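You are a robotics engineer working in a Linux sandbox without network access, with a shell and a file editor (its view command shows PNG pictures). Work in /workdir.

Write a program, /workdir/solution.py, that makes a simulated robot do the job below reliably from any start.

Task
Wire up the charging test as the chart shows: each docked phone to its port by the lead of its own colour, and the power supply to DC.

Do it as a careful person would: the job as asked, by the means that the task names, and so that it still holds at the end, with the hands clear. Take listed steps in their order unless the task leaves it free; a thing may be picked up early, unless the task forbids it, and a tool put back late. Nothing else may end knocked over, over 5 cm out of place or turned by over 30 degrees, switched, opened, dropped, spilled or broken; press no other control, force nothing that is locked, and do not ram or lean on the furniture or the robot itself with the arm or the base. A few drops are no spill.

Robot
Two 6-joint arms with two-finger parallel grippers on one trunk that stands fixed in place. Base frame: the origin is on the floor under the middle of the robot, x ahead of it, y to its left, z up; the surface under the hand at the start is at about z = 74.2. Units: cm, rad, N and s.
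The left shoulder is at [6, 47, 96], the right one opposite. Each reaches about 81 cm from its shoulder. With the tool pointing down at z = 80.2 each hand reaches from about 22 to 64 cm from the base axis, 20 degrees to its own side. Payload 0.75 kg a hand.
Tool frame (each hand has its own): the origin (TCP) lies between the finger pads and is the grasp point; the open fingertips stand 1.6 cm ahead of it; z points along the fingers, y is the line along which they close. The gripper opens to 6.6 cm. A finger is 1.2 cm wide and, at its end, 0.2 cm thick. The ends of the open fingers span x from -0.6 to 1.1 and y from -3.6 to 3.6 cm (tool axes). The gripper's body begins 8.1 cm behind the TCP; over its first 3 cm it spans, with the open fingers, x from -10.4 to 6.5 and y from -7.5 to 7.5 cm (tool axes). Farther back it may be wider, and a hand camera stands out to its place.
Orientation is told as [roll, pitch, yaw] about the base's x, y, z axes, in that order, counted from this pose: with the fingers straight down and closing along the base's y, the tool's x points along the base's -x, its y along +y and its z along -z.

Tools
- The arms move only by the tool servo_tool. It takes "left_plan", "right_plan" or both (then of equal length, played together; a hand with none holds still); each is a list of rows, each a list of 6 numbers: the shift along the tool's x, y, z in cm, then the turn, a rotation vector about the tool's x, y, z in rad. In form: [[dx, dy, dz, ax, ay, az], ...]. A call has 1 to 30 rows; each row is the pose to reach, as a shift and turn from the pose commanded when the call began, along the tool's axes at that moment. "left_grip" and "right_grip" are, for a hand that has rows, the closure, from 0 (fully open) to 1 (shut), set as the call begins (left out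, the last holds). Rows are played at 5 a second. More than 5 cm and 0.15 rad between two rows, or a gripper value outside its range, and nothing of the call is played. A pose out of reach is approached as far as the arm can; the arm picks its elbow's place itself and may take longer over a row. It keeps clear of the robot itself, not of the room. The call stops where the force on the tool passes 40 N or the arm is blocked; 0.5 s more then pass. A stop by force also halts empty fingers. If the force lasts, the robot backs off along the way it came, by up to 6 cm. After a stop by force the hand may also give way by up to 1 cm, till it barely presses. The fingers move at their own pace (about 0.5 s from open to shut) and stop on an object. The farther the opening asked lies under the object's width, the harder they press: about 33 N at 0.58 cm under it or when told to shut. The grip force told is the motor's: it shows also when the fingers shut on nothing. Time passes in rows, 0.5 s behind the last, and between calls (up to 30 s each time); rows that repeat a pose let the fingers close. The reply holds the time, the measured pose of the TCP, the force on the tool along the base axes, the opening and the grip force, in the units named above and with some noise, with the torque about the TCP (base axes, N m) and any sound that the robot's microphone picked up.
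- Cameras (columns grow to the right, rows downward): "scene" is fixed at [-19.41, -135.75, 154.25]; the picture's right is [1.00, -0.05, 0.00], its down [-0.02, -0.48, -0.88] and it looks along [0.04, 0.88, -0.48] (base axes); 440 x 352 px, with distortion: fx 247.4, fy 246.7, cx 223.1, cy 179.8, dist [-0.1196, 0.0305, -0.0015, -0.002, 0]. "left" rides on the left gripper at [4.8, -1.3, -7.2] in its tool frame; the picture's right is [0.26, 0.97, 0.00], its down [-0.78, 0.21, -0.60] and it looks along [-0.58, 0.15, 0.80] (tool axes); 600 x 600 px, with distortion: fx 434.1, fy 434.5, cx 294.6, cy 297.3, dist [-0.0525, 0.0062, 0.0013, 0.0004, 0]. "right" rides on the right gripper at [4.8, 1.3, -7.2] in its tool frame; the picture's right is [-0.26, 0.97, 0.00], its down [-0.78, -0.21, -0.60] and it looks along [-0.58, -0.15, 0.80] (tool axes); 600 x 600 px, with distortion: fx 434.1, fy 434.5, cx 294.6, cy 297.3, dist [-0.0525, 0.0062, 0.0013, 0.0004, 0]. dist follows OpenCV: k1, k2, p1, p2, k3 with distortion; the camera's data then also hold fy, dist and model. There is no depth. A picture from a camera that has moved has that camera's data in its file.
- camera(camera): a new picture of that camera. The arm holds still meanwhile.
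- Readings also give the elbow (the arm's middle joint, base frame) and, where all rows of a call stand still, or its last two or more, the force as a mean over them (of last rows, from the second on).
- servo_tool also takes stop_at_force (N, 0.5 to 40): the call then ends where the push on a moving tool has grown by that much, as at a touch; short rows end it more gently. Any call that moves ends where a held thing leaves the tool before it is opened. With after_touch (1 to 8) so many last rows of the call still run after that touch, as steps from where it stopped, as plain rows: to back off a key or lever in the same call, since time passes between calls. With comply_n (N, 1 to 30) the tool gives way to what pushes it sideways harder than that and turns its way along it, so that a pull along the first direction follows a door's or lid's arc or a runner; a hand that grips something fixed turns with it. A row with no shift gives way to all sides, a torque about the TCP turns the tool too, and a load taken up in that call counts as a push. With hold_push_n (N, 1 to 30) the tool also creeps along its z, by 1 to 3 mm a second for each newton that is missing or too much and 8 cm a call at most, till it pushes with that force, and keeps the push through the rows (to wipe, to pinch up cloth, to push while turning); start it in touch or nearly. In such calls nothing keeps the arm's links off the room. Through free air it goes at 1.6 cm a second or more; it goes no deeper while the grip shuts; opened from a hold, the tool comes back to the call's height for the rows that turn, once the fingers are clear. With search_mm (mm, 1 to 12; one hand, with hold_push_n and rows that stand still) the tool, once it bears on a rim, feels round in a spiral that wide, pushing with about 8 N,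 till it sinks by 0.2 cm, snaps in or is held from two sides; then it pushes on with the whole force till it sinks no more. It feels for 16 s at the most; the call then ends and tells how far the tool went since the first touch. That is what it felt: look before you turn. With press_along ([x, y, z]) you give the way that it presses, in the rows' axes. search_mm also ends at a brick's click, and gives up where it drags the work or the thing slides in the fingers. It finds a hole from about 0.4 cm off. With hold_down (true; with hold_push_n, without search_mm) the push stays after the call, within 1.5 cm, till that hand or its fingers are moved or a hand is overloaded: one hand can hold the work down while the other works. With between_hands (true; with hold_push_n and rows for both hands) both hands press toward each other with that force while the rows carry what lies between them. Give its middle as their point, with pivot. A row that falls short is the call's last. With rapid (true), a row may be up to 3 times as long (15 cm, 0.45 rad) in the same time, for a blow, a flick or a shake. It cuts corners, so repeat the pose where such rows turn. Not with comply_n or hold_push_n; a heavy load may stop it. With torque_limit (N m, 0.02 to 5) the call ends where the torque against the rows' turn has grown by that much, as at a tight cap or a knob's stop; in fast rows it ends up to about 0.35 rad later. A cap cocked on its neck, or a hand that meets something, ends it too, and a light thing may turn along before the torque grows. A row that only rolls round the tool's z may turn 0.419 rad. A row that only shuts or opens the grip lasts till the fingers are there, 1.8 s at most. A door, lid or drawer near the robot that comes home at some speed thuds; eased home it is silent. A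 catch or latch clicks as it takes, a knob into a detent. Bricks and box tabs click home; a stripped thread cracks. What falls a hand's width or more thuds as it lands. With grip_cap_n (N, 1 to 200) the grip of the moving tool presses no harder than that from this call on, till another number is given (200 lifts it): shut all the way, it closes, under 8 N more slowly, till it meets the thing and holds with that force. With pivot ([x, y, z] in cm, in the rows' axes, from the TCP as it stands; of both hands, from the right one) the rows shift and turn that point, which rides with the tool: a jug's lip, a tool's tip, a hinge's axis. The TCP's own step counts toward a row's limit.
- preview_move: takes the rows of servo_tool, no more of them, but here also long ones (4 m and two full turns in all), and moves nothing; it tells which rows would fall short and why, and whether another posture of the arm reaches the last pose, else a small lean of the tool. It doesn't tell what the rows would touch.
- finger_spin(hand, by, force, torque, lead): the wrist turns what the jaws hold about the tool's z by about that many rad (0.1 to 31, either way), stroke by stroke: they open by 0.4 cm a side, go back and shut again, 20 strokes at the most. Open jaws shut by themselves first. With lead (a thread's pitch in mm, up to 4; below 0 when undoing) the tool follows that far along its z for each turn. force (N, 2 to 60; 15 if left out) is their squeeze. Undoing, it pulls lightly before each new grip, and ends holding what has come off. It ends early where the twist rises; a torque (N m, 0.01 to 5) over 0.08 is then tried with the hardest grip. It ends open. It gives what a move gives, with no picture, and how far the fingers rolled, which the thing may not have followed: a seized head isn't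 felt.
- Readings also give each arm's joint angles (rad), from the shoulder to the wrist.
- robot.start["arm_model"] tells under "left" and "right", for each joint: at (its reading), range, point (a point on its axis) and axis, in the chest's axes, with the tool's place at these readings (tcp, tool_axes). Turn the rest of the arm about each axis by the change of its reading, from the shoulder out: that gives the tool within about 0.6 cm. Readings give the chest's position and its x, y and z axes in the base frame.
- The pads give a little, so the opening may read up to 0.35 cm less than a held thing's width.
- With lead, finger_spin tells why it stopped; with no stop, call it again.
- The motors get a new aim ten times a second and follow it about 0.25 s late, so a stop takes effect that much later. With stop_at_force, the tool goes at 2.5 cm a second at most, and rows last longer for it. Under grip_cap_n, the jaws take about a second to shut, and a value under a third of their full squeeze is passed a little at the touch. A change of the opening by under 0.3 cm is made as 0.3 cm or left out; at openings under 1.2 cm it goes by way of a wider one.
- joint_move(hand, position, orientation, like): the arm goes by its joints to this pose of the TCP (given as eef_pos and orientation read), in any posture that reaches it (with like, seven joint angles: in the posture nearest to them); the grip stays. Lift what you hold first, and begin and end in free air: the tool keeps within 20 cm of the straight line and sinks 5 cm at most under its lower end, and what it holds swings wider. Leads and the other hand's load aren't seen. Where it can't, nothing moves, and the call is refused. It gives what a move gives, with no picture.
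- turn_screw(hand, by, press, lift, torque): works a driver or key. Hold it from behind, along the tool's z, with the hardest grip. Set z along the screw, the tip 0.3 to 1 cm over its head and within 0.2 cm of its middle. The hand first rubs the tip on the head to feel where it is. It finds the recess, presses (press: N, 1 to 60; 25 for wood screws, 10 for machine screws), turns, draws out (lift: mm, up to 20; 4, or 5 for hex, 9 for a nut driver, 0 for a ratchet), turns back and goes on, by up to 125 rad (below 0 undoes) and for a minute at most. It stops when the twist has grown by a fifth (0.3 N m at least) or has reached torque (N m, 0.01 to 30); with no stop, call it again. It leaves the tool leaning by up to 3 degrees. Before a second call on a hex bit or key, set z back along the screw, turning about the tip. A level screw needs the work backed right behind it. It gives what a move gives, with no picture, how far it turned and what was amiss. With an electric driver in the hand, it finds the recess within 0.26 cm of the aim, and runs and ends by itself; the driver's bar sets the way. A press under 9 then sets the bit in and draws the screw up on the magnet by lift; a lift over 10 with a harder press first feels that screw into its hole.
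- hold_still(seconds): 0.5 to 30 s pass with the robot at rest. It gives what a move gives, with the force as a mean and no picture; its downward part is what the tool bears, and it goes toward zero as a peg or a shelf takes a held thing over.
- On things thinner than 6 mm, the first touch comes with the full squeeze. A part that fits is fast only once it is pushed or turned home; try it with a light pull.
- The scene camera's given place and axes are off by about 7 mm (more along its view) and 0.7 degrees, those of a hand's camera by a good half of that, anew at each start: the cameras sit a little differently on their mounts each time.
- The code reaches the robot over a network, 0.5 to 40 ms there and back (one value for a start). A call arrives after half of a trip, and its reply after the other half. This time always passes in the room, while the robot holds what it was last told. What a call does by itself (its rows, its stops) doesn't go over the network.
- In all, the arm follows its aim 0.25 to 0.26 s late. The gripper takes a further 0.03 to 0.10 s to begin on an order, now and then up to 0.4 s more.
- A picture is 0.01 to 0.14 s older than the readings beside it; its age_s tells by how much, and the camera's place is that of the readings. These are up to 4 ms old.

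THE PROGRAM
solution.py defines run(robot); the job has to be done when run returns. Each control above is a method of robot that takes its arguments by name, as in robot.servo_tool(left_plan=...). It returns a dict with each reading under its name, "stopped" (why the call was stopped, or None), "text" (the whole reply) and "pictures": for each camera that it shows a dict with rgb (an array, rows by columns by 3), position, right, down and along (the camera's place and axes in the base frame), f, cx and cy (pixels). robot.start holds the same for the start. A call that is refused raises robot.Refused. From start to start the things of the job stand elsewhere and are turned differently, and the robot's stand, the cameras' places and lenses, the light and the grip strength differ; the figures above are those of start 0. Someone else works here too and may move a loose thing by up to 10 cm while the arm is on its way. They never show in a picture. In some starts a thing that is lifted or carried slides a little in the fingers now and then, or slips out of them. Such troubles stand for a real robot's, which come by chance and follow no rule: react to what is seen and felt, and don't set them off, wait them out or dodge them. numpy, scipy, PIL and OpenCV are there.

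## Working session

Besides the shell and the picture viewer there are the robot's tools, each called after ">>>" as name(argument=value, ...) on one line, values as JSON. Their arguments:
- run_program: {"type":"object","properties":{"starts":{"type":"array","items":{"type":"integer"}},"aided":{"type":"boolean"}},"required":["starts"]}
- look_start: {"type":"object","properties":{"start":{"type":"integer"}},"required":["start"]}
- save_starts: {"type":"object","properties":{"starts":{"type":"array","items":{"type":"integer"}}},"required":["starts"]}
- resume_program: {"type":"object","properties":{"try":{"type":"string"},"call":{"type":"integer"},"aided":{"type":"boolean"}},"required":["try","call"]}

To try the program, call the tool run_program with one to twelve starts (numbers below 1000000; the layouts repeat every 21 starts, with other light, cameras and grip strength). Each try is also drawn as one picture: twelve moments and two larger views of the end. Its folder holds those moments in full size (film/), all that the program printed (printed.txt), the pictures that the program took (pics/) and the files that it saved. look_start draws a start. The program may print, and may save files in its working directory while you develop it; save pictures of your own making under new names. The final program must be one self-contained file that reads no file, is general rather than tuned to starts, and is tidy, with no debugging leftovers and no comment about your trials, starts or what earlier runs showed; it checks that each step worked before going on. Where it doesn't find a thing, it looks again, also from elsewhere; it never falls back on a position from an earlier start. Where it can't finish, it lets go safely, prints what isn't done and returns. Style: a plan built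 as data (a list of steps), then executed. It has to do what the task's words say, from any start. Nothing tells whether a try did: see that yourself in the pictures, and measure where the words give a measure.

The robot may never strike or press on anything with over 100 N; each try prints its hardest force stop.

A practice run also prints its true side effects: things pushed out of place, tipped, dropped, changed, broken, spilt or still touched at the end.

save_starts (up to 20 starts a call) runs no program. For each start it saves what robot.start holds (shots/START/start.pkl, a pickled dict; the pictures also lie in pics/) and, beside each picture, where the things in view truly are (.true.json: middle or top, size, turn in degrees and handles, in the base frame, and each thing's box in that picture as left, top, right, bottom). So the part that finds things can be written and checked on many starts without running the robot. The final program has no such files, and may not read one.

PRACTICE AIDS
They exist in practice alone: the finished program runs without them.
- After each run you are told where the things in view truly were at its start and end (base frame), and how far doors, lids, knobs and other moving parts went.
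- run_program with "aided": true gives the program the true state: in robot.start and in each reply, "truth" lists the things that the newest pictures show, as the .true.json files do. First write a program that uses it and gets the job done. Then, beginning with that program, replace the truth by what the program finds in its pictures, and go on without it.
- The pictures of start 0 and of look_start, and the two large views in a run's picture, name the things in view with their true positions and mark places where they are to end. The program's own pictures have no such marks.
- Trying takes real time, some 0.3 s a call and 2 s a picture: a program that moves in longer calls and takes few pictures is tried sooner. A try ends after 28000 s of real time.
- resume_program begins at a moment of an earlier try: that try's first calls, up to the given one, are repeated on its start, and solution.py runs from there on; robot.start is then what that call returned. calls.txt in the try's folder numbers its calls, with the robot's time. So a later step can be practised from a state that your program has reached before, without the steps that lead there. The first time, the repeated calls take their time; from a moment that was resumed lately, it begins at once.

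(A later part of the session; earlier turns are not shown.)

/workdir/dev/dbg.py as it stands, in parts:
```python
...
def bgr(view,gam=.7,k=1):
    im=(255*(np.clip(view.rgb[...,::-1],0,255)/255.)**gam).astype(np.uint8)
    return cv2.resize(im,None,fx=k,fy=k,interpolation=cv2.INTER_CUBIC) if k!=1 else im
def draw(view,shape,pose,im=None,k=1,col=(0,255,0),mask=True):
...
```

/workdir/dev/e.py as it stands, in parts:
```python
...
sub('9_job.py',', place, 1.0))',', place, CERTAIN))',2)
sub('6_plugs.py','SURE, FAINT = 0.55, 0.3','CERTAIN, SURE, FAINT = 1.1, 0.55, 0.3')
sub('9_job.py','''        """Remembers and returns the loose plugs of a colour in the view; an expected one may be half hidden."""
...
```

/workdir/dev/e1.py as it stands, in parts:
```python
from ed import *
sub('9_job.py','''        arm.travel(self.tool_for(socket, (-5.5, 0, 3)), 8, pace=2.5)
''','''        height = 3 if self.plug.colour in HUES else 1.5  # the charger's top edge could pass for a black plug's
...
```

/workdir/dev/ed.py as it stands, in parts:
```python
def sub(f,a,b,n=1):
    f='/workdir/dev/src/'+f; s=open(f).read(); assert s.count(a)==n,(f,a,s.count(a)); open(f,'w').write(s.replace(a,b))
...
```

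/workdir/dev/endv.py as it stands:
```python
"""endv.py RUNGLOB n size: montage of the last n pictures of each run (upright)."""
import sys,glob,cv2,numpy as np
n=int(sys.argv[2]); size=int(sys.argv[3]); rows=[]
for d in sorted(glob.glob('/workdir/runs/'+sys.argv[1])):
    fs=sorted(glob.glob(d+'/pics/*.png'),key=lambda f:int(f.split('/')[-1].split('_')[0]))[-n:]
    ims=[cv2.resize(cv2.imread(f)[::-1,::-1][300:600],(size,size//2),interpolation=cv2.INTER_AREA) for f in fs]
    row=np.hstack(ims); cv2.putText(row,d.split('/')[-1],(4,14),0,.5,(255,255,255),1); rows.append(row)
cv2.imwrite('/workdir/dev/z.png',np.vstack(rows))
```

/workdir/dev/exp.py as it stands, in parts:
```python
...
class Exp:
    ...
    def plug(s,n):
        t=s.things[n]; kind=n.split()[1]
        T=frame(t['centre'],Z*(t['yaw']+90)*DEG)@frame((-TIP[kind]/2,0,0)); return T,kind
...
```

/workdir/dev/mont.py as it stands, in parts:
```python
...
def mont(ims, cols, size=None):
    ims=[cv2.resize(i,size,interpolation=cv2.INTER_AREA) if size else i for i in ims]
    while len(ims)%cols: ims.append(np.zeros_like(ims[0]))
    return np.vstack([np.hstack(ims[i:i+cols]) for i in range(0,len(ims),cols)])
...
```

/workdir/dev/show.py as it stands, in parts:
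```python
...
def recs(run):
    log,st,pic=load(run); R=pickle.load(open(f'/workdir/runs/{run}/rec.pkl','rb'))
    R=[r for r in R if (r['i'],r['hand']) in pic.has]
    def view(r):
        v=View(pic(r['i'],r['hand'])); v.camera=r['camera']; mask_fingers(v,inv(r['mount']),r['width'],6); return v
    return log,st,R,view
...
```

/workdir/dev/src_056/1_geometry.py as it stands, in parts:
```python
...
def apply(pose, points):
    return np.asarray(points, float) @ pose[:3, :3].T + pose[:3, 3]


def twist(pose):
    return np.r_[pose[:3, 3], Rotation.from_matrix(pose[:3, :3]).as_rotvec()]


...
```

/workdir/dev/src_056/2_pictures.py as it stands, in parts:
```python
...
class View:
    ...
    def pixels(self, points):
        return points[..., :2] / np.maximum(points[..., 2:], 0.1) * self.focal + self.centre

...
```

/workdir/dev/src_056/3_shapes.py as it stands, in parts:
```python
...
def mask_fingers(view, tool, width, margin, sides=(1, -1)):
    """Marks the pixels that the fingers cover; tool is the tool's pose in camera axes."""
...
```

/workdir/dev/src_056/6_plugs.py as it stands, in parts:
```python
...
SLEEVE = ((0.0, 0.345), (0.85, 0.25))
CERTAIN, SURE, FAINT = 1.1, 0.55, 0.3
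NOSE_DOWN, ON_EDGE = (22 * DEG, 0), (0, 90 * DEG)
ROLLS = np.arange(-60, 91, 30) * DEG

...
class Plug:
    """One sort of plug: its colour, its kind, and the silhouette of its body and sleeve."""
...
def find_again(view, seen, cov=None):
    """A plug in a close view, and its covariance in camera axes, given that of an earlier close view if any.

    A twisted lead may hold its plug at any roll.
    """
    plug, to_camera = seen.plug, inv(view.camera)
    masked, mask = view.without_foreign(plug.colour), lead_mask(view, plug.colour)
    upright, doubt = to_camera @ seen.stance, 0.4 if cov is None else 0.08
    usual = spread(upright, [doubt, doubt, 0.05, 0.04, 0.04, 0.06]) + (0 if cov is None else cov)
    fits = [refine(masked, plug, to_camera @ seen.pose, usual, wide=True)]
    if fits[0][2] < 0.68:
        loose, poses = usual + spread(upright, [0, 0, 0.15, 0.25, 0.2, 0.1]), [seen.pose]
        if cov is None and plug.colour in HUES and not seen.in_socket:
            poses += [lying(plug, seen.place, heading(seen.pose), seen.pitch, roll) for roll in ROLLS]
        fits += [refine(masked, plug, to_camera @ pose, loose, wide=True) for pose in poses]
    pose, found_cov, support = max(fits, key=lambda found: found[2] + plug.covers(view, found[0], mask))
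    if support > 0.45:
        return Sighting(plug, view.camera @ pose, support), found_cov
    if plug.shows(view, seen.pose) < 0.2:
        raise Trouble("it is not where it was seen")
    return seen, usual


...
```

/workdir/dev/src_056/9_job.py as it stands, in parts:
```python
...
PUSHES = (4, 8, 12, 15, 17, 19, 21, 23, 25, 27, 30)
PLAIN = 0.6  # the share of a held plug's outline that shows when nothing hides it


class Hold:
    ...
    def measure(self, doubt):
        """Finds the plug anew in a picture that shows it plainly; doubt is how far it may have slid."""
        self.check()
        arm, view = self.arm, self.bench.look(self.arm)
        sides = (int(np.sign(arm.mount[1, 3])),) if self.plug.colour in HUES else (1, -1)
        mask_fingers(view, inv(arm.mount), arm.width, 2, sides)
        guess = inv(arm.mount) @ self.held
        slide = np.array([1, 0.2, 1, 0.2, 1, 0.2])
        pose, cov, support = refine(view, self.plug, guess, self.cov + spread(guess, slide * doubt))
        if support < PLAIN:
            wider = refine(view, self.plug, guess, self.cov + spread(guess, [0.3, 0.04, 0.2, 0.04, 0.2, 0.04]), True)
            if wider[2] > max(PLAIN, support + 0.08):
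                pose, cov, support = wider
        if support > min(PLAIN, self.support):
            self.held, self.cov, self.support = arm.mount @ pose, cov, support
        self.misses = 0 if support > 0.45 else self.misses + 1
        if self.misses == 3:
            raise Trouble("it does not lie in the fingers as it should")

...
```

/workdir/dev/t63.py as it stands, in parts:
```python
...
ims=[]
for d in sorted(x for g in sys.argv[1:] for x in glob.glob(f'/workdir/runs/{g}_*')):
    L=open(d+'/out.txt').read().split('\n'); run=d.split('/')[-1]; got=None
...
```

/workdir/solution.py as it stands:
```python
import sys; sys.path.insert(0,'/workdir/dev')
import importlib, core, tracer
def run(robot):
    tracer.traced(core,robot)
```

```bash
cd /workdir/dev; CROP=190,230,390,430 python3 show.py 056_start243 6 300 426-431 453-458; cp z.png z1.png; RAW=1 CROP=190,230,390,430 python3 show.py 056_start243 6 300 426-431 479-486; python3 -c "
import cv2,numpy as np; cv2.imwrite('z.png',np.vstack([cv2.imread('z1.png'),cv2.imread('z.png')]))"; awk '$1>=478 && $1<=490' ../runs/056_start243/out.txt | grep fit | sed 's/  */ /g'
```

```text
[426, 428, 431, 453, 455, 458]
[426, 428, 431, 479, 481, 484]
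 479 fit green slim plug 0.62 moved [ 0.11 -0. 0.09 0.18 -3.4 -0.27] 
 481 fit green slim plug 0.55 moved [ 0.04 0. 0.11 0.39 -2.43 -0.15] 
 481 fit green slim plug wide 0.56 moved [ 0.07 0.01 0.11 0.63 -2.59 -0.11] 
 484 fit green slim plug 0.47 moved [ 0.06 0.01 0.05 -0.07 -1.49 -0.08] 
 484 fit green slim plug wide 0.49 moved [ -0.05 -0.06 0.9 -0.1 -19.32 -1.85] 
```

View /workdir/dev/z.png

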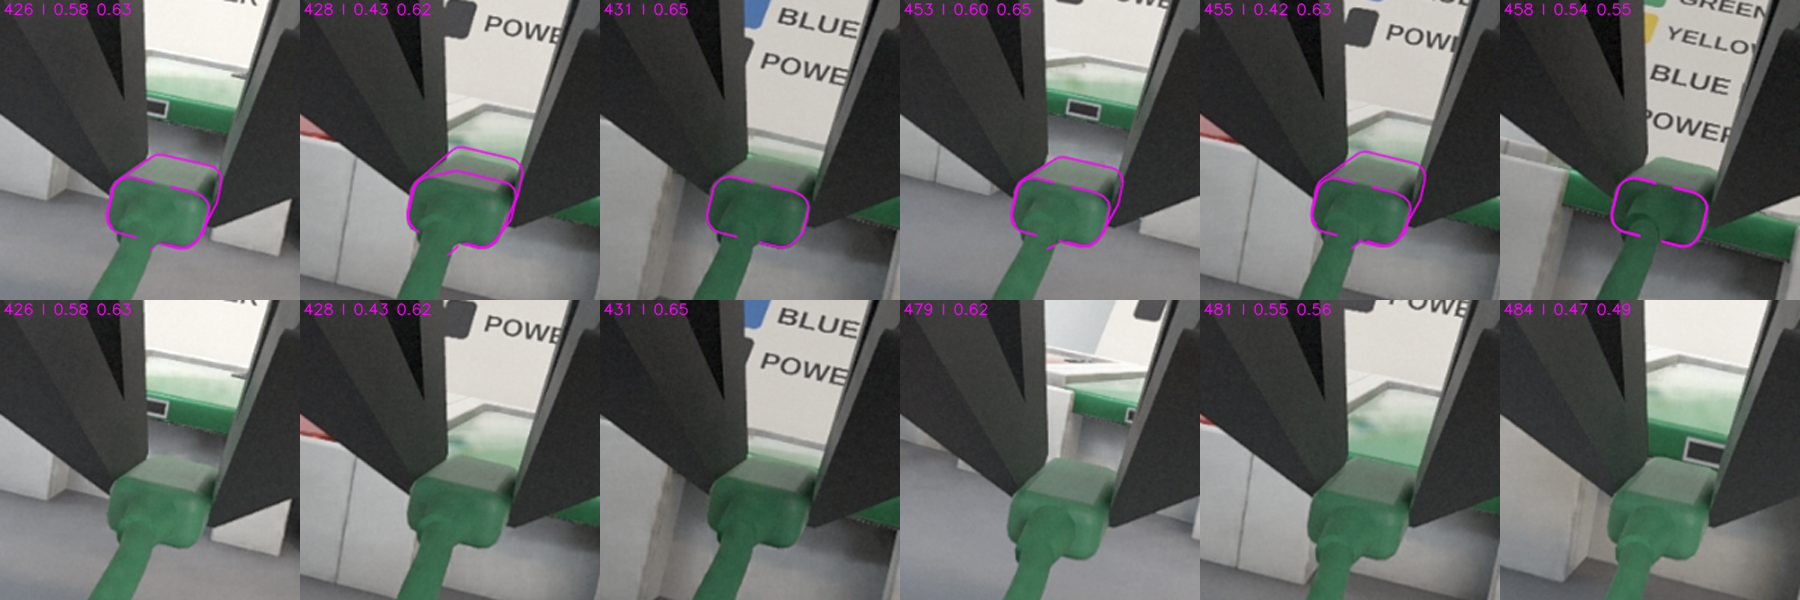

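```bash
cd /workdir/dev; cat > t64.py <<'EOF'
from show import *
ims=[]
def sil(v,plug,p):
    return cv2.fillConvexPoly(np.zeros((600,600),np.uint8),cv2.convexHull(np.int32(np.round(v.pixels(apply(p,plug.body))))),1)
for d in sorted(x for g in ('029','030','031','032','033','034','037','046','049','053','056') for x in glob.glob(f'/workdir/runs/{g}_*')):
    run=d.split('/')[-1]
    try: log,st,R,view=recs(run)
    except Exception as e: continue
    for r in R:
        F=r['fits']
        if r['width']<1.75 and len(F)==2 and F[1][4]>max(.56,F[0][4]+.04) and F[0][0]!='black':
            v=view(r); plug=Plug(*F[0][:2]); m=inv(F[0][3]@plug.nose)@F[1][3]@plug.nose
            if np.linalg.norm(m[:3,3])<.15: continue
            mask_fingers(v,inv(r['mount']),r['width'],2,(int(np.sign(r['mount'][1,3])),))
            lost=(cv2.erode(sil(v,plug,F[0][2]),np.ones((3,3)))>cv2.dilate(sil(v,plug,F[1][3]),np.ones((5,5))))&(v.clear>0)
            c=v.chroma@np.float32([np.cos(HUES[plug.colour]),np.sin(HUES[plug.colour])])
            im=bgr(v); v.clear[:]=1; draw(v,plug,F[0][2],im,col=(255,255,255)); draw(v,plug,F[1][3],im,col=(255,0,255))
            im=cv2.getRectSubPix(im,(170,170),tuple(map(float,v.pixels(F[0][2][:3,3]))))
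            for k,t in enumerate([f"{run[1:3]}/{run[9:]} {r['i']} {F[0][4]:.2f} {F[1][4]:.2f}",f"n{lost.sum()} c{np.median(c[lost]) if lost.any() else 0:.2f} p{twist(m)[4]*57.3:.0f}"]): cv2.putText(im,t,(2,11+k*154),0,.4,(255,255,255),1)
            ims.append(im)
print(len(ims)); cv2.imwrite('z.png',mont(ims,9))
EOF
python3 t64.py
```

```text
19
```

View /workdir/dev/z.png

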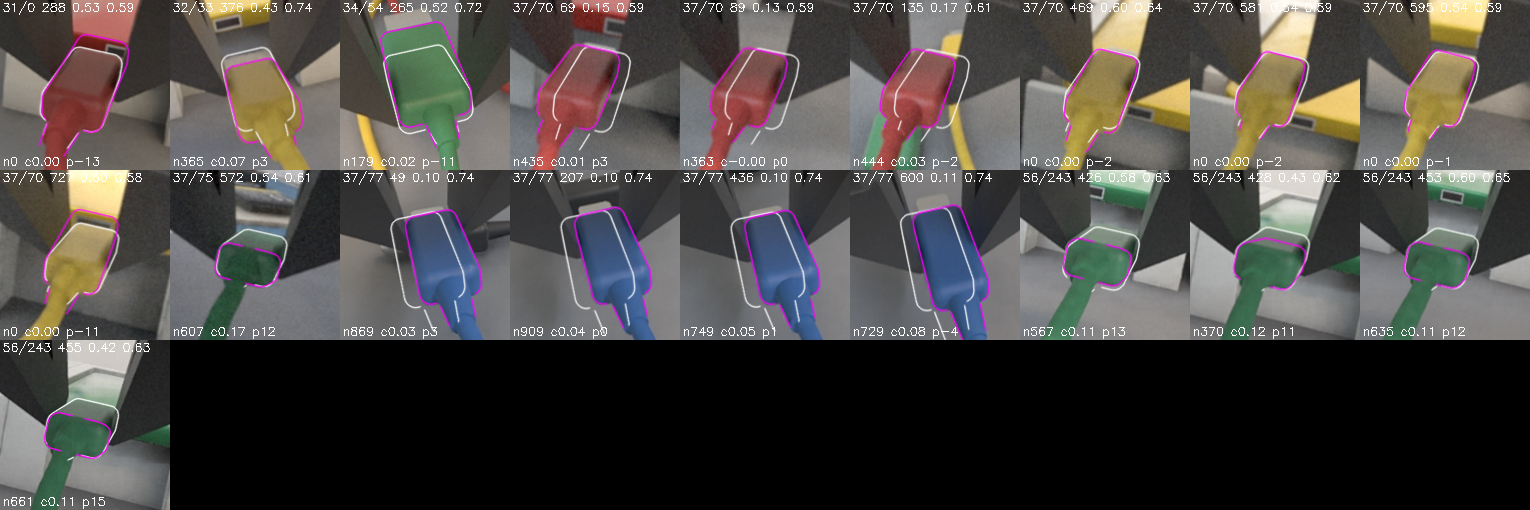

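```bash
cd /workdir/dev; python3 - <<'EOF'
from ed import *
sub('9_job.py','''PLAIN = 0.6  # the share of a held plug's outline that shows when nothing hides it
''','')
sub('6_plugs.py','''CERTAIN, SURE, FAINT = 1.1, 0.55, 0.3
''','''CERTAIN, SURE, FAINT = 1.1, 0.55, 0.3
PLAIN, CRISP = 0.6, 0.68  # the share of a plug's outline that is found if nothing hides it; if nothing glares either
''')
sub('6_plugs.py','if fits[0][2] < 0.68:','if fits[0][2] < CRISP:')
sub('9_job.py','if wider[2] > max(PLAIN, support + 0.08):','if wider[2] > CRISP:')
EOF
sh build.sh; python3 unused.py; awk 'length>120' core.py; python3 -c "import core"; cp core.py ../solution.py; grep -n "def measure" -A18 core.py; ls ../runs | grep -o "start.*" | sed 's/start//' | sort -n | uniq | tail -5 | tr '\n' ' '
```

```text
[]
1716:    def measure(self, doubt):
1717-        """Finds the plug anew in a picture that shows it plainly; doubt is how far it may have slid."""
1718-        self.check()
1719-        arm, view = self.arm, self.bench.look(self.arm)
1720-        sides = (int(np.sign(arm.mount[1, 3])),) if self.plug.colour in HUES else (1, -1)
1721-        mask_fingers(view, inv(arm.mount), arm.width, 2, sides)
1722-        guess = inv(arm.mount) @ self.held
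1723-        slide = np.array([1, 0.2, 1, 0.2, 1, 0.2])
1724-        pose, cov, support = refine(view, self.plug, guess, self.cov + spread(guess, slide * doubt))
1725-        if support < PLAIN:
1726-            wider = refine(view, self.plug, guess, self.cov + spread(guess, [0.3, 0.04, 0.2, 0.04, 0.2, 0.04]), True)
1727-            if wider[2] > CRISP:
1728-                pose, cov, support = wider
1729-        if support > min(PLAIN, self.support):
1730-            self.held, self.cov, self.support = arm.mount @ pose, cov, support
1731-        self.misses = 0 if support > 0.45 else self.misses + 1
1732-        if self.misses == 3:
1733-            raise Trouble("it does not lie in the fingers as it should")
1734-
247 252 259 267 268 
```

>>> run_program(starts=[315,316,317,318,319,320,321,322,323,324,325])

```text
start 315: the program ran to its end; ended at 658 s after 510 calls; force stops 0; side effects: none; picture: runs/057_start315/film.png
truly, at the start (base frame, cm): red lead middle [38.0, -4.5, 74.4]; red slim plug middle [49.9, -3.6, 74.6], turned -108.0 degrees; red wide plug middle [47.2, -12.2, 74.6], turned -108.0 degrees; green lead middle [35.2, 26.4, 74.4]; green slim plug middle [46.9, 28.8, 74.6], turned -100.0 degrees; green wide plug middle [45.4, 20.0, 74.6], turned -100.0 degrees; yellow lead middle [31.2, 4.6, 74.3]; yellow slim plug middle [43.2, 5.4, 74.6], turned -109.0 degrees; yellow wide plug middle [40.0, -3.4, 74.7], turned -107.0 degrees; blue lead middle [28.0, -13.7, 74.3]; blue slim plug middle [38.3, -7.6, 74.6], turned -83.0 degrees; blue wide plug middle [39.5, -16.7, 74.6], turned -82.0 degrees; black lead middle [35.1, -27.1, 74.4]; black round plug middle [46.5, -30.9, 74.7], turned -131.0 degrees; black round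 plug middle [40.7, -37.7, 74.7], turned -131.0 degrees; docked phone middle [58.7, -21.9, 77.6], turned -97.0 degrees
truly, at the end (base frame, cm): red lead middle [44.0, 7.8, 75.5]; red slim plug middle [55.4, 16.9, 77.6], turned -97.0 degrees; red wide plug middle [52.9, -3.0, 77.4], turned -98.0 degrees; green lead middle [42.8, 0.7, 75.9]; green slim plug middle [54.2, 8.0, 77.6], turned -98.0 degrees; green wide plug middle [52.1, -10.0, 77.4], turned -98.0 degrees; yellow lead middle [42.6, -7.7, 76.1]; yellow wide plug middle [53.4, 0.5, 77.4], turned 83.0 degrees; blue lead middle [44.8, -15.5, 76.6]; blue slim plug middle [49.5, -29.8, 77.6], turned -99.0 degrees; blue wide plug middle [52.5, -6.6, 77.4], turned -95.0 degrees; black lead middle [41.0, -25.4, 75.7]; black round plug middle [48.3, -39.7, 77.4], turned -97.0 degrees; short parts rest middle [49.6, 43.7, 74.8], turned -97.0 degrees; phone battery middle [52.8, 40.7, 75.7], turned -97.0 degrees; freshly glued phone middle [40.8, -67.5, 76.1], turned -97.0 degrees

start 316: the program ran to its end; ended at 540 s after 440 calls; force stops 0; side effects: none; picture: runs/057_start316/film.png
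truly, at the start (base frame, cm): red lead middle [34.9, 4.8, 74.6]; red slim plug middle [46.0, 9.0, 74.6], turned -92.0 degrees; red wide plug middle [45.9, 0.0, 74.7], turned -92.0 degrees; green lead middle [29.1, 25.4, 74.0]; green slim plug middle [40.5, 28.7, 74.6], turned -96.0 degrees; green wide plug middle [39.6, 19.7, 74.7], turned -96.0 degrees; yellow lead middle [37.1, 17.2, 74.4]; yellow slim plug middle [47.7, 22.6, 74.6], turned -85.0 degrees; yellow wide plug middle [48.5, 13.7, 74.6], turned -85.0 degrees; blue lead middle [35.1, -2.5, 74.4]; blue slim plug middle [46.6, -5.1, 74.6], turned -125.0 degrees; blue wide plug middle [41.5, -12.6, 74.6], turned -125.0 degrees; black lead middle [26.8, -19.1, 74.4]; black round plug middle [38.7, -20.8, 74.7], turned -120.0 degrees; black round plug middle [34.2, -28.6, 74.7], turned -120.0 degrees; docked phone middle [58.8, -11.5, 77.6], turned -97.0 degrees
truly, at the end (base frame, cm): red lead middle [44.2, 17.7, 75.7]; red slim plug middle [55.6, 27.2, 77.6], turned -97.0 degrees; red wide plug middle [53.1, 7.4, 77.4], turned -96.0 degrees; green lead middle [43.0, 10.8, 75.8]; green slim plug middle [54.5, 18.3, 77.6], turned -97.0 degrees; green wide plug middle [52.2, 0.5, 77.4], turned -99.0 degrees; yellow lead middle [45.7, 3.3, 76.5]; yellow slim plug middle [50.8, -10.4, 77.6], turned -99.0 degrees; yellow wide plug middle [53.6, 10.9, 77.4], turned -97.0 degrees; blue lead middle [44.2, -6.7, 76.2]; blue wide plug middle [52.7, 3.9, 77.4], turned -97.0 degrees; black lead middle [41.0, -14.8, 76.1]; black round plug middle [51.7, -3.1, 77.4], turned -95.0 degrees; black round plug middle [48.3, -29.3, 77.4], turned -97.0 degrees; speaker cover middle [45.0, 50.4, 75.6], turned -97.0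 degrees; freshly glued phone middle [40.7, -57.0, 76.1], turned -97.0 degrees

start 317: the program ran to its end; ended at 604 s after 482 calls; force stops 0; side effects: none; picture: runs/057_start317/film.png
truly, at the start (base frame, cm): red lead middle [37.0, 9.4, 74.5]; red slim plug middle [48.8, 10.7, 74.6], turned -106.0 degrees; red wide plug middle [46.5, 2.1, 74.6], turned -106.0 degrees; green lead middle [26.2, 27.8, 74.1]; green slim plug middle [31.5, 38.5, 74.6], turned -49.0 degrees; green wide plug middle [37.5, 31.8, 74.6], turned -49.0 degrees; yellow lead middle [32.7, 17.5, 74.5]; yellow slim plug middle [40.5, 26.7, 74.6], turned -63.0 degrees; yellow wide plug middle [44.5, 18.6, 74.7], turned -61.0 degrees; blue lead middle [34.2, 1.3, 74.5]; blue slim plug middle [45.2, 6.0, 74.6], turned -89.0 degrees; blue wide plug middle [45.4, -3.0, 74.6], turned -90.0 degrees; black lead middle [39.2, -19.3, 74.4]; black round plug middle [50.6, -15.4, 74.7], turned -93.0 degrees; docked phone middle [59.8, 24.8, 77.6], turned -82.0 degrees; docked phone middle [58.4, 33.7, 77.6], turned -82.0 degrees
truly, at the end (base frame, cm): red lead middle [44.5, 18.9, 77.0]; red wide plug middle [53.5, 12.8, 77.4], turned -81.0 degrees; green lead middle [47.5, 10.7, 77.5]; green slim plug middle [51.8, 23.6, 77.6], turned -81.0 degrees; green wide plug middle [54.4, 5.9, 77.5], turned -84.0 degrees; yellow lead middle [45.8, 3.8, 76.2]; yellow slim plug middle [56.0, -5.0, 77.6], turned 97.0 degrees; yellow wide plug middle [52.9, 16.3, 77.4], turned -82.0 degrees; blue lead middle [48.9, -2.1, 76.3]; blue wide plug middle [54.0, 9.2, 77.4], turned -79.0 degrees; black lead middle [47.9, -11.7, 76.2]; black round plug middle [55.0, 2.4, 77.4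], turned -81.0 degrees; short parts rest middle [37.7, 56.9, 74.8], turned -82.0 degrees; docked phone middle [58.5, 33.7, 77.6], turned -81.0 degrees; freshly glued phone middle [59.1, -52.6, 76.1], turned -82.0 degrees; docked phone middle [59.8, 24.8, 77.6], turned -82.0 degrees

start 318: the program ran to its end; ended at 605 s after 482 calls; force stops 0; side effects: none; picture: runs/057_start318/film.png
truly, at the start (base frame, cm): red lead middle [34.6, -18.7, 74.5]; red slim plug middle [42.3, -9.5, 74.6], turned -60.0 degrees; red wide plug middle [46.3, -17.5, 74.6], turned -64.0 degrees; green lead middle [37.3, 19.8, 74.4]; green wide plug middle [46.5, 12.1, 74.6], turned -108.0 degrees; yellow lead middle [29.8, -0.1, 74.1]; yellow slim plug middle [41.1, -3.8, 74.6], turned -130.0 degrees; yellow wide plug middle [35.4, -10.6, 74.6], turned -130.0 degrees; blue lead middle [27.6, -25.5, 74.2]; blue slim plug middle [37.8, -19.3, 74.6], turned -84.0 degrees; blue wide plug middle [39.2, -28.2, 74.6], turned -81.0 degrees; black lead middle [34.3, -38.0, 74.4]; black round plug middle [46.2, -39.3, 74.7], turned -118.0 degrees; black round plug middle [42.0, -47.2, 74.7], turned -118.0 degrees; docked phone middle [58.3, -37.4, 77.6], turned -97.0 degrees; docked phone middle [59.3, -28.5, 77.6], turned -97.0 degrees
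truly, at the end (base frame, cm): red lead middle [44.6, -0.3, 75.6]; red slim plug middle [55.7, 10.0, 77.6], turned -92.0 degrees; green lead middle [43.3, -5.7, 75.7]; green slim plug middle [54.7, 1.3, 77.6], turned -98.0 degrees; yellow lead middle [43.8, -15.1, 76.9]; blue lead middle [47.6, -20.6, 76.7]; blue slim plug middle [50.3, -36.4, 77.6], turned -100.0 degrees; black lead middle [41.7, -32.3, 75.8]; black round plug middle [49.0, -46.4, 77.4], turned -96.0 degrees; short parts rest middle [49.8, 37.1, 74.8], turned -97.0 degrees; docked phone middle [58.3, -37.4, 77.6], turned -97.0 degrees; docked phone middle [59.3, -28.5, 77.6], turned -97.0 degrees; stripped phone frame middle [57.9, 58.8, 76.6], turned -97.0 degrees; freshly glued phone middle [41.8, -74.3, 76.1], turned -97.0 degrees

start 319: the program ran to its end; ended at 658 s after 538 calls; force stops 0; side effects: none; picture: runs/057_start319/film.png
truly, at the start (base frame, cm): red lead middle [31.8, 11.9, 74.5]; red slim plug middle [43.7, 10.2, 74.6], turned -121.0 degrees; red wide plug middle [39.1, 2.5, 74.6], turned -121.0 degrees; green lead middle [39.0, 36.6, 74.4]; green slim plug middle [50.4, 40.1, 74.6], turned -95.0 degrees; green wide plug middle [49.7, 31.1, 74.6], turned -95.0 degrees; yellow lead middle [32.2, 19.0, 74.5]; yellow slim plug middle [42.1, 26.0, 74.6], turned -79.0 degrees; yellow wide plug middle [43.9, 17.1, 74.7], turned -78.0 degrees; blue lead middle [30.4, -3.3, 74.4]; blue slim plug middle [42.2, -3.2, 74.6], turned -112.0 degrees; blue wide plug middle [39.0, -11.6, 74.6], turned -112.0 degrees; black lead middle [26.1, -19.9, 74.4]; black round plug middle [37.9, -17.8, 74.7], turned -102.0 degrees; black round plug middle [36.0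, -26.6, 74.7], turned -102.0 degrees; docked phone middle [60.8, 16.4, 77.6], turned -104.0 degrees
truly, at the end (base frame, cm): red lead middle [43.3, 21.2, 76.4]; red wide plug middle [50.2, 7.8, 77.4], turned -106.0 degrees; green lead middle [42.8, 9.4, 76.7]; green slim plug middle [52.9, 18.4, 77.6], turned -102.0 degrees; green wide plug middle [48.7, 0.9, 77.4], turned -104.0 degrees; yellow lead middle [42.5, 3.6, 76.4]; yellow slim plug middle [45.9, -9.7, 77.6], turned 74.0 degrees; yellow wide plug middle [51.2, 11.1, 77.4], turned 76.0 degrees; blue lead middle [40.2, -5.7, 76.2]; blue wide plug middle [49.5, 4.3, 77.4], turned -103.0 degrees; black lead middle [35.9, -13.0, 75.8]; black round plug middle [47.7, -2.5, 77.4], turned -102.0 degrees; black round plug middle [41.4, -28.2, 77.4], turned -103.0 degrees; freshly glued phone middle [30.7, -54.9, 76.1], turned -104.0 degrees; lilac back glass middle [40.4, -57.3, 75.7], turned -104.0 degrees; ribbed wooden rest middle [40.4, -57.3, 74.9], turned -104.0 degrees

start 320: the program ran to its end; ended at 696 s after 547 calls; force stops 0; side effects: none; picture: runs/057_start320/film.png
truly, at the start (base frame, cm): red lead middle [34.2, -0.1, 74.5]; red slim plug middle [44.4, 5.9, 74.6], turned -80.0 degrees; red wide plug middle [45.9, -2.9, 74.6], turned -81.0 degrees; green lead middle [45.2, 27.9, 74.4]; green slim plug middle [56.6, 24.3, 74.6], turned -129.0 degrees; green wide plug middle [50.9, 17.4, 74.6], turned -130.0 degrees; yellow lead middle [36.6, 6.4, 74.4]; yellow slim plug middle [47.9, 10.2, 74.6], turned -93.0 degrees; yellow wide plug middle [47.4, 1.2, 74.6], turned -94.0 degrees; blue lead middle [32.9, -22.1, 74.4]; blue slim plug middle [44.5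, -19.6, 74.6], turned -100.0 degrees; blue wide plug middle [43.0, -28.4, 74.6], turned -100.0 degrees; black lead middle [26.0, -19.4, 74.4]; black round plug middle [37.1, -23.7, 74.7], turned -133.0 degrees; black round plug middle [31.0, -30.3, 74.7], turned -133.0 degrees; docked phone middle [56.4, -24.5, 77.6], turned -99.0 degrees
truly, at the end (base frame, cm): red lead middle [42.9, 6.0, 75.6]; red slim plug middle [54.6, 14.3, 77.6], turned -100.0 degrees; green lead middle [41.5, -0.8, 75.9]; green slim plug middle [53.1, 5.5, 77.6], turned -99.0 degrees; yellow lead middle [41.0, -9.6, 76.3]; blue lead middle [42.1, -19.5, 76.1]; blue slim plug middle [47.0, -32.0, 77.6], turned -101.0 degrees; black lead middle [38.6, -27.4, 76.0]; black round plug middle [45.3, -42.0, 77.4], turned -97.0 degrees; short parts rest middle [50.0, 41.4, 74.8], turned -99.0 degrees; phone battery middle [53.0, 38.3, 75.7], turned -99.0 degrees; docked phone middle [55.0, -33.4, 77.6], turned -99.0 degrees; freshly glued phone middle [36.7, -69.4, 76.1], turned -99.0 degrees; docked phone middle [56.5, -24.5, 77.6], turned -99.0 degrees; lilac back glass middle [46.6, -71.0, 75.7], turned -99.0 degrees; ribbed wooden rest middle [46.6, -71.0, 74.9], turned -99.0 degrees

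start 321: the program ran to its end; ended at 630 s after 498 calls; force stops 0; side effects: none; picture: runs/057_start321/film.png
truly, at the start (base frame, cm): red lead middle [38.5, -18.8, 74.4]; red wide plug middle [49.0, -24.5, 74.6], turned -97.0 degrees; green lead middle [29.5, 17.1, 73.8]; green slim plug middle [41.2, 15.7, 74.6], turned -119.0 degrees; green wide plug middle [37.0, 7.8, 74.6], turned -119.0 degrees; yellow lead middle [37.6, 0.3, 74.4]; yellow slim plug middle [48.1, 5.8, 74.6], turned -84.0 degrees; yellow wide plug middle [49.1, -3.2, 74.6], turned -84.0 degrees; blue lead middle [28.7, -14.1, 74.1]; blue slim plug middle [40.6, -12.5, 74.6], turned -105.0 degrees; blue wide plug middle [38.1, -21.4, 74.7], turned -105.0 degrees; black lead middle [29.9, -43.4, 74.4]; black round plug middle [39.2, -35.8, 74.7], turned -73.0 degrees; black round plug middle [41.9, -44.4, 74.7], turned -73.0 degrees; docked phone middle [63.3, 2.7, 77.6], turned -95.0 degrees; speaker cover middle [44.6, 35.1, 75.6], turned -95.0 degrees
truly, at the end (base frame, cm): red lead middle [45.0, 2.1, 75.6]; red slim plug middle [56.0, 12.4, 77.6], turned -94.0 degrees; green lead middle [44.0, -4.4, 75.8]; green slim plug middle [55.2, 3.5, 77.6], turned -94.0 degrees; yellow lead middle [47.4, -11.8, 76.5]; blue lead middle [44.9, -22.0, 77.2]; blue slim plug middle [51.8, -34.4, 77.6], turned -97.0 degrees; black lead middle [43.3, -29.6, 75.6]; black round plug middle [50.8, -44.4, 77.4], turned -95.0 degrees; short parts rest middle [49.4, 39.1, 74.8], turned -95.0 degrees; phone battery middle [52.7, 36.2, 75.7], turned -95.0 degrees; docked phone middle [59.8, -35.1, 77.6], turned -95.0 degrees; stripped phone frame middle [57.0, 61.0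, 76.6], turned -95.0 degrees; docked phone middle [60.6, -26.2, 77.6], turned -95.0 degrees; freshly glued phone middle [44.3, -72.4, 76.1], turned -95.0 degrees

start 322: the program ran to its end; ended at 703 s after 567 calls; force stops 0; side effects: none; picture: runs/057_start322/film.png
truly, at the start (base frame, cm): red lead middle [28.5, 8.8, 74.5]; red slim plug middle [37.0, 17.9, 74.6], turned -63.0 degrees; red wide plug middle [40.4, 8.4, 74.6], turned -70.0 degrees; green lead middle [24.5, 29.1, 74.4]; green slim plug middle [34.7, 35.2, 74.6], turned -81.0 degrees; green wide plug middle [36.2, 26.4, 74.6], turned -81.0 degrees; yellow lead middle [30.8, 24.7, 74.4]; yellow slim plug middle [40.0, 32.3, 74.6], turned -73.0 degrees; yellow wide plug middle [42.8, 23.7, 74.6], turned -73.0 degrees; blue lead middle [33.3, 10.0, 74.5]; blue slim plug middle [44.8, 12.6, 74.6], turned -100.0 degrees; blue wide plug middle [43.4, 3.6, 74.6], turned -98.0 degrees; black lead middle [33.0, -5.1, 74.4]; black round plug middle [45.0, -4.5, 74.7], turned -109.0 degrees; black round plug middle [42.0, -13.0, 74.7], turned -109.0 degrees; docked phone middle [56.1, -4.4, 77.6], turned -90.0 degrees
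truly, at the end (base frame, cm): red lead middle [44.5, 17.8, 77.4]; red wide plug middle [48.2, 13.6, 77.4], turned -89.0 degrees; green lead middle [37.7, 16.2, 75.7]; green slim plug middle [48.2, 24.6, 77.6], turned -90.0 degrees; green wide plug middle [48.2, 6.7, 77.4], turned -92.0 degrees; yellow lead middle [41.1, 7.9, 76.5]; yellow slim plug middle [48.0, -4.3, 77.6], turned -92.0 degrees; yellow wide plug middle [48.3, 17.2, 77.4], turned -90.0 degrees; blue lead middle [38.7, -0.7, 75.9]; blue wide plug middle [48.2, 10.1, 77.4], turned 90.0 degrees; black lead middle [38.9, -9.8, 76.2]; black round plug middle [48.1, 3.1, 77.4], turned -89.0 degrees; freshly glued phone middle [43.7, -51.8, 76.1], turned -90.0 degrees; phone battery middle [42.9, 57.1, 75.7], turned -90.0 degrees; short parts rest middle [39.5, 59.7, 74.8], turned -90.0 degrees; end stop middle [43.2, -62.3, 75.0], turned -90.0 degrees

start 323: the program ran to its end; ended at 589 s after 466 calls; force stops 0; side effects: none; picture: runs/057_start323/film.png
truly, at the start (base frame, cm): red lead middle [32.9, -4.1, 74.4]; red slim plug middle [44.5, -1.3, 74.6], turned -98.0 degrees; red wide plug middle [43.3, -10.2, 74.6], turned -98.0 degrees; green lead middle [30.0, 24.1, 74.4]; green slim plug middle [41.6, 27.0, 74.6], turned -98.0 degrees; green wide plug middle [40.4, 18.1, 74.6], turned -98.0 degrees; yellow lead middle [26.7, 2.0, 74.4]; yellow slim plug middle [38.6, 1.7, 74.6], turned -114.0 degrees; yellow wide plug middle [35.1, -6.6, 74.6], turned -113.0 degrees; blue lead middle [30.7, -21.5, 74.4]; blue slim plug middle [40.8, -15.3, 74.6], turned -80.0 degrees; blue wide plug middle [42.4, -24.1, 74.6], turned -80.0 degrees; black lead middle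 [25.4, -27.2, 74.4]; black round plug middle [36.3, -22.1, 74.7], turned -87.0 degrees; black round plug middle [36.8, -31.1, 74.7], turned -87.0 degrees; docked phone middle [59.0, 6.8, 77.6], turned -93.0 degrees
truly, at the end (base frame, cm): red lead middle [40.7, 5.5, 75.6]; red slim plug middle [51.2, 16.0, 77.6], turned -88.0 degrees; green lead middle [40.1, -1.0, 75.8]; green slim plug middle [50.9, 7.2, 77.6], turned -93.0 degrees; yellow lead middle [42.1, -10.5, 77.1]; blue lead middle [43.1, -19.9, 76.2]; black lead middle [40.4, -27.3, 75.8]; black round plug middle [48.8, -40.8, 77.4], turned -91.0 degrees; short parts rest middle [43.5, 42.5, 74.8], turned -93.0 degrees; phone battery middle [46.8, 39.8, 75.7], turned -93.0 degrees; docked phone middle [57.3, -31.1, 77.6], turned -92.0 degrees; stripped phone frame middle [50.0, 64.8, 76.6], turned -93.0 degrees; freshly glued phone middle [43.5, -69.1, 76.1], turned -93.0 degrees; docked phone middle [57.8, -22.2, 77.6], turned -93.0 degrees; lilac back glass middle [53.5, -69.5, 75.7], turned -93.0 degrees; ribbed wooden rest middle [53.5, -69.5, 74.9], turned -93.0 degrees

start 324: the program ran to its end; ended at 627 s after 494 calls; force stops 0; side effects: none; picture: runs/057_start324/film.png
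truly, at the start (base frame, cm): red lead middle [34.6, 7.5, 74.5]; red slim plug middle [46.7, 10.7, 74.6], turned -106.0 degrees; red wide plug middle [44.4, 2.0, 74.6], turned -106.0 degrees; green lead middle [24.1, 26.7, 74.0]; green slim plug middle [35.2, 30.8, 74.6], turned -92.0 degrees; green wide plug middle [35.0, 21.8, 74.6], turned -92.0 degrees; yellow lead middle [26.8, 7.2, 74.3]; yellow slim plug middle [36.7, 13.8, 74.6], turned -79.0 degrees; yellow wide plug middle [38.6, 5.0, 74.6], turned -79.0 degrees; blue lead middle [33.0, -7.7, 74.4]; blue slim plug middle [44.5, -4.4, 74.6], turned -96.0 degrees; blue wide plug middle [43.6, -13.4, 74.6], turned -96.0 degrees; black lead middle [34.8, -19.6, 74.4]; black round plug middle [46.7, -17.9, 74.7], turned -104.0 degrees; black round plug middle [44.5, -26.6, 74.7], turned -104.0 degrees; docked phone middle [58.3, -8.2, 77.6], turned -89.0 degrees
truly, at the end (base frame, cm): red lead middle [39.8, 18.5, 75.7]; red wide plug middle [50.0, 9.8, 77.4], turned -90.0 degrees; green lead middle [39.5, 11.8, 75.9]; green slim plug middle [50.0, 20.8, 77.6], turned -89.0 degrees; green wide plug middle [50.1, 2.8, 77.4], turned -92.0 degrees; yellow lead middle [40.3, 3.4, 76.3]; yellow wide plug middle [50.1, 13.3, 77.4], turned 91.0 degrees; blue lead middle [42.6, -5.9, 76.2]; blue wide plug middle [50.0, 6.1, 77.4], turned -85.0 degrees; black lead middle [41.1, -14.0, 76.4]; black round plug middle [50.1, -0.8, 77.4], turned -87.0 degrees; phone battery middle [44.2, 53.1, 75.7], turned -89.0 degrees; short parts rest middle [40.7, 55.7, 74.8], turned -89.0 degrees; freshly glued phone middle [46.6, -55.8, 76.1], turned -89.0 degrees; docked phone middle [57.9, 29.9, 77.6], turned -89.0 degrees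; end stop middle [46.2, -66.3, 75.0], turned -89.0 degrees

start 325: the program ran to its end; ended at 628 s after 507 calls; force stops 0; side effects: none; picture: runs/057_start325/film.png
truly, at the start (base frame, cm): red lead middle [36.2, 1.0, 74.8]; red slim plug middle [48.1, 2.1, 74.6], turned -107.0 degrees; red wide plug middle [45.5, -6.5, 74.6], turned -107.0 degrees; green lead middle [39.9, 22.5, 74.4]; green slim plug middle [50.5, 19.7, 74.6], turned -117.0 degrees; green wide plug middle [46.5, 11.7, 74.6], turned -117.0 degrees; yellow lead middle [30.8, 6.8, 74.4]; yellow slim plug middle [40.1, 14.2, 74.6], turned -74.0 degrees; yellow wide plug middle [42.7, 5.6, 74.6], turned -74.0 degrees; blue lead middle [27.1, -10.1, 74.3]; blue slim plug middle [38.9, -11.7, 74.6], turned -120.0 degrees; blue wide plug middle [34.4, -19.6, 74.6], turned -120.0 degrees; black lead middle [24.4, -26.0, 74.3]; black round plug middle [36.4, -26.9, 74.7], turned -116.0 degrees; black round plug middle [32.4, -35.0, 74.7], turned -116.0 degrees; docked phone middle [57.4, -20.0, 77.6], turned -98.0 degrees
truly, at the end (base frame, cm): red lead middle [43.3, 9.8, 76.0]; red slim plug middle [55.0, 18.7, 77.6], turned -97.0 degrees; red wide plug middle [52.2, -1.0, 77.4], turned -99.0 degrees; green lead middle [42.4, 3.9, 75.7]; green slim plug middle [53.7, 9.8, 77.6], turned -95.0 degrees; green wide plug middle [51.1, -7.9, 77.4], turned -101.0 degrees; yellow lead middle [41.4, -6.0, 75.9]; yellow wide plug middle [52.7, 2.4, 77.4], turned 82.0 degrees; blue lead middle [40.8, -14.8, 77.0]; blue wide plug middle [51.6, -4.5, 77.4], turned -97.0 degrees; black lead middle [39.8, -23.1, 75.9]; black round plug middle [46.7, -37.6, 77.4],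 turned -99.0 degrees; speaker cover middle [44.8, 42.1, 75.6], turned -98.0 degrees; short parts rest middle [49.9, 45.8, 74.8], turned -98.0 degrees; phone battery middle [53.0, 42.7, 75.7], turned -98.0 degrees; freshly glued phone middle [38.5, -65.2, 76.1], turned -98.0 degrees
```

```bash
cd /workdir; cmp dev/core.py solution.py && echo same; wc solution.py; cd dev; python3 endv.py '057_*' 5 280; ls -la z.png
```

```text
same
  2149  12861 102741 solution.py
-rw-r--r-- 1 agent agent 3004112 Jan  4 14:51 z.png
```

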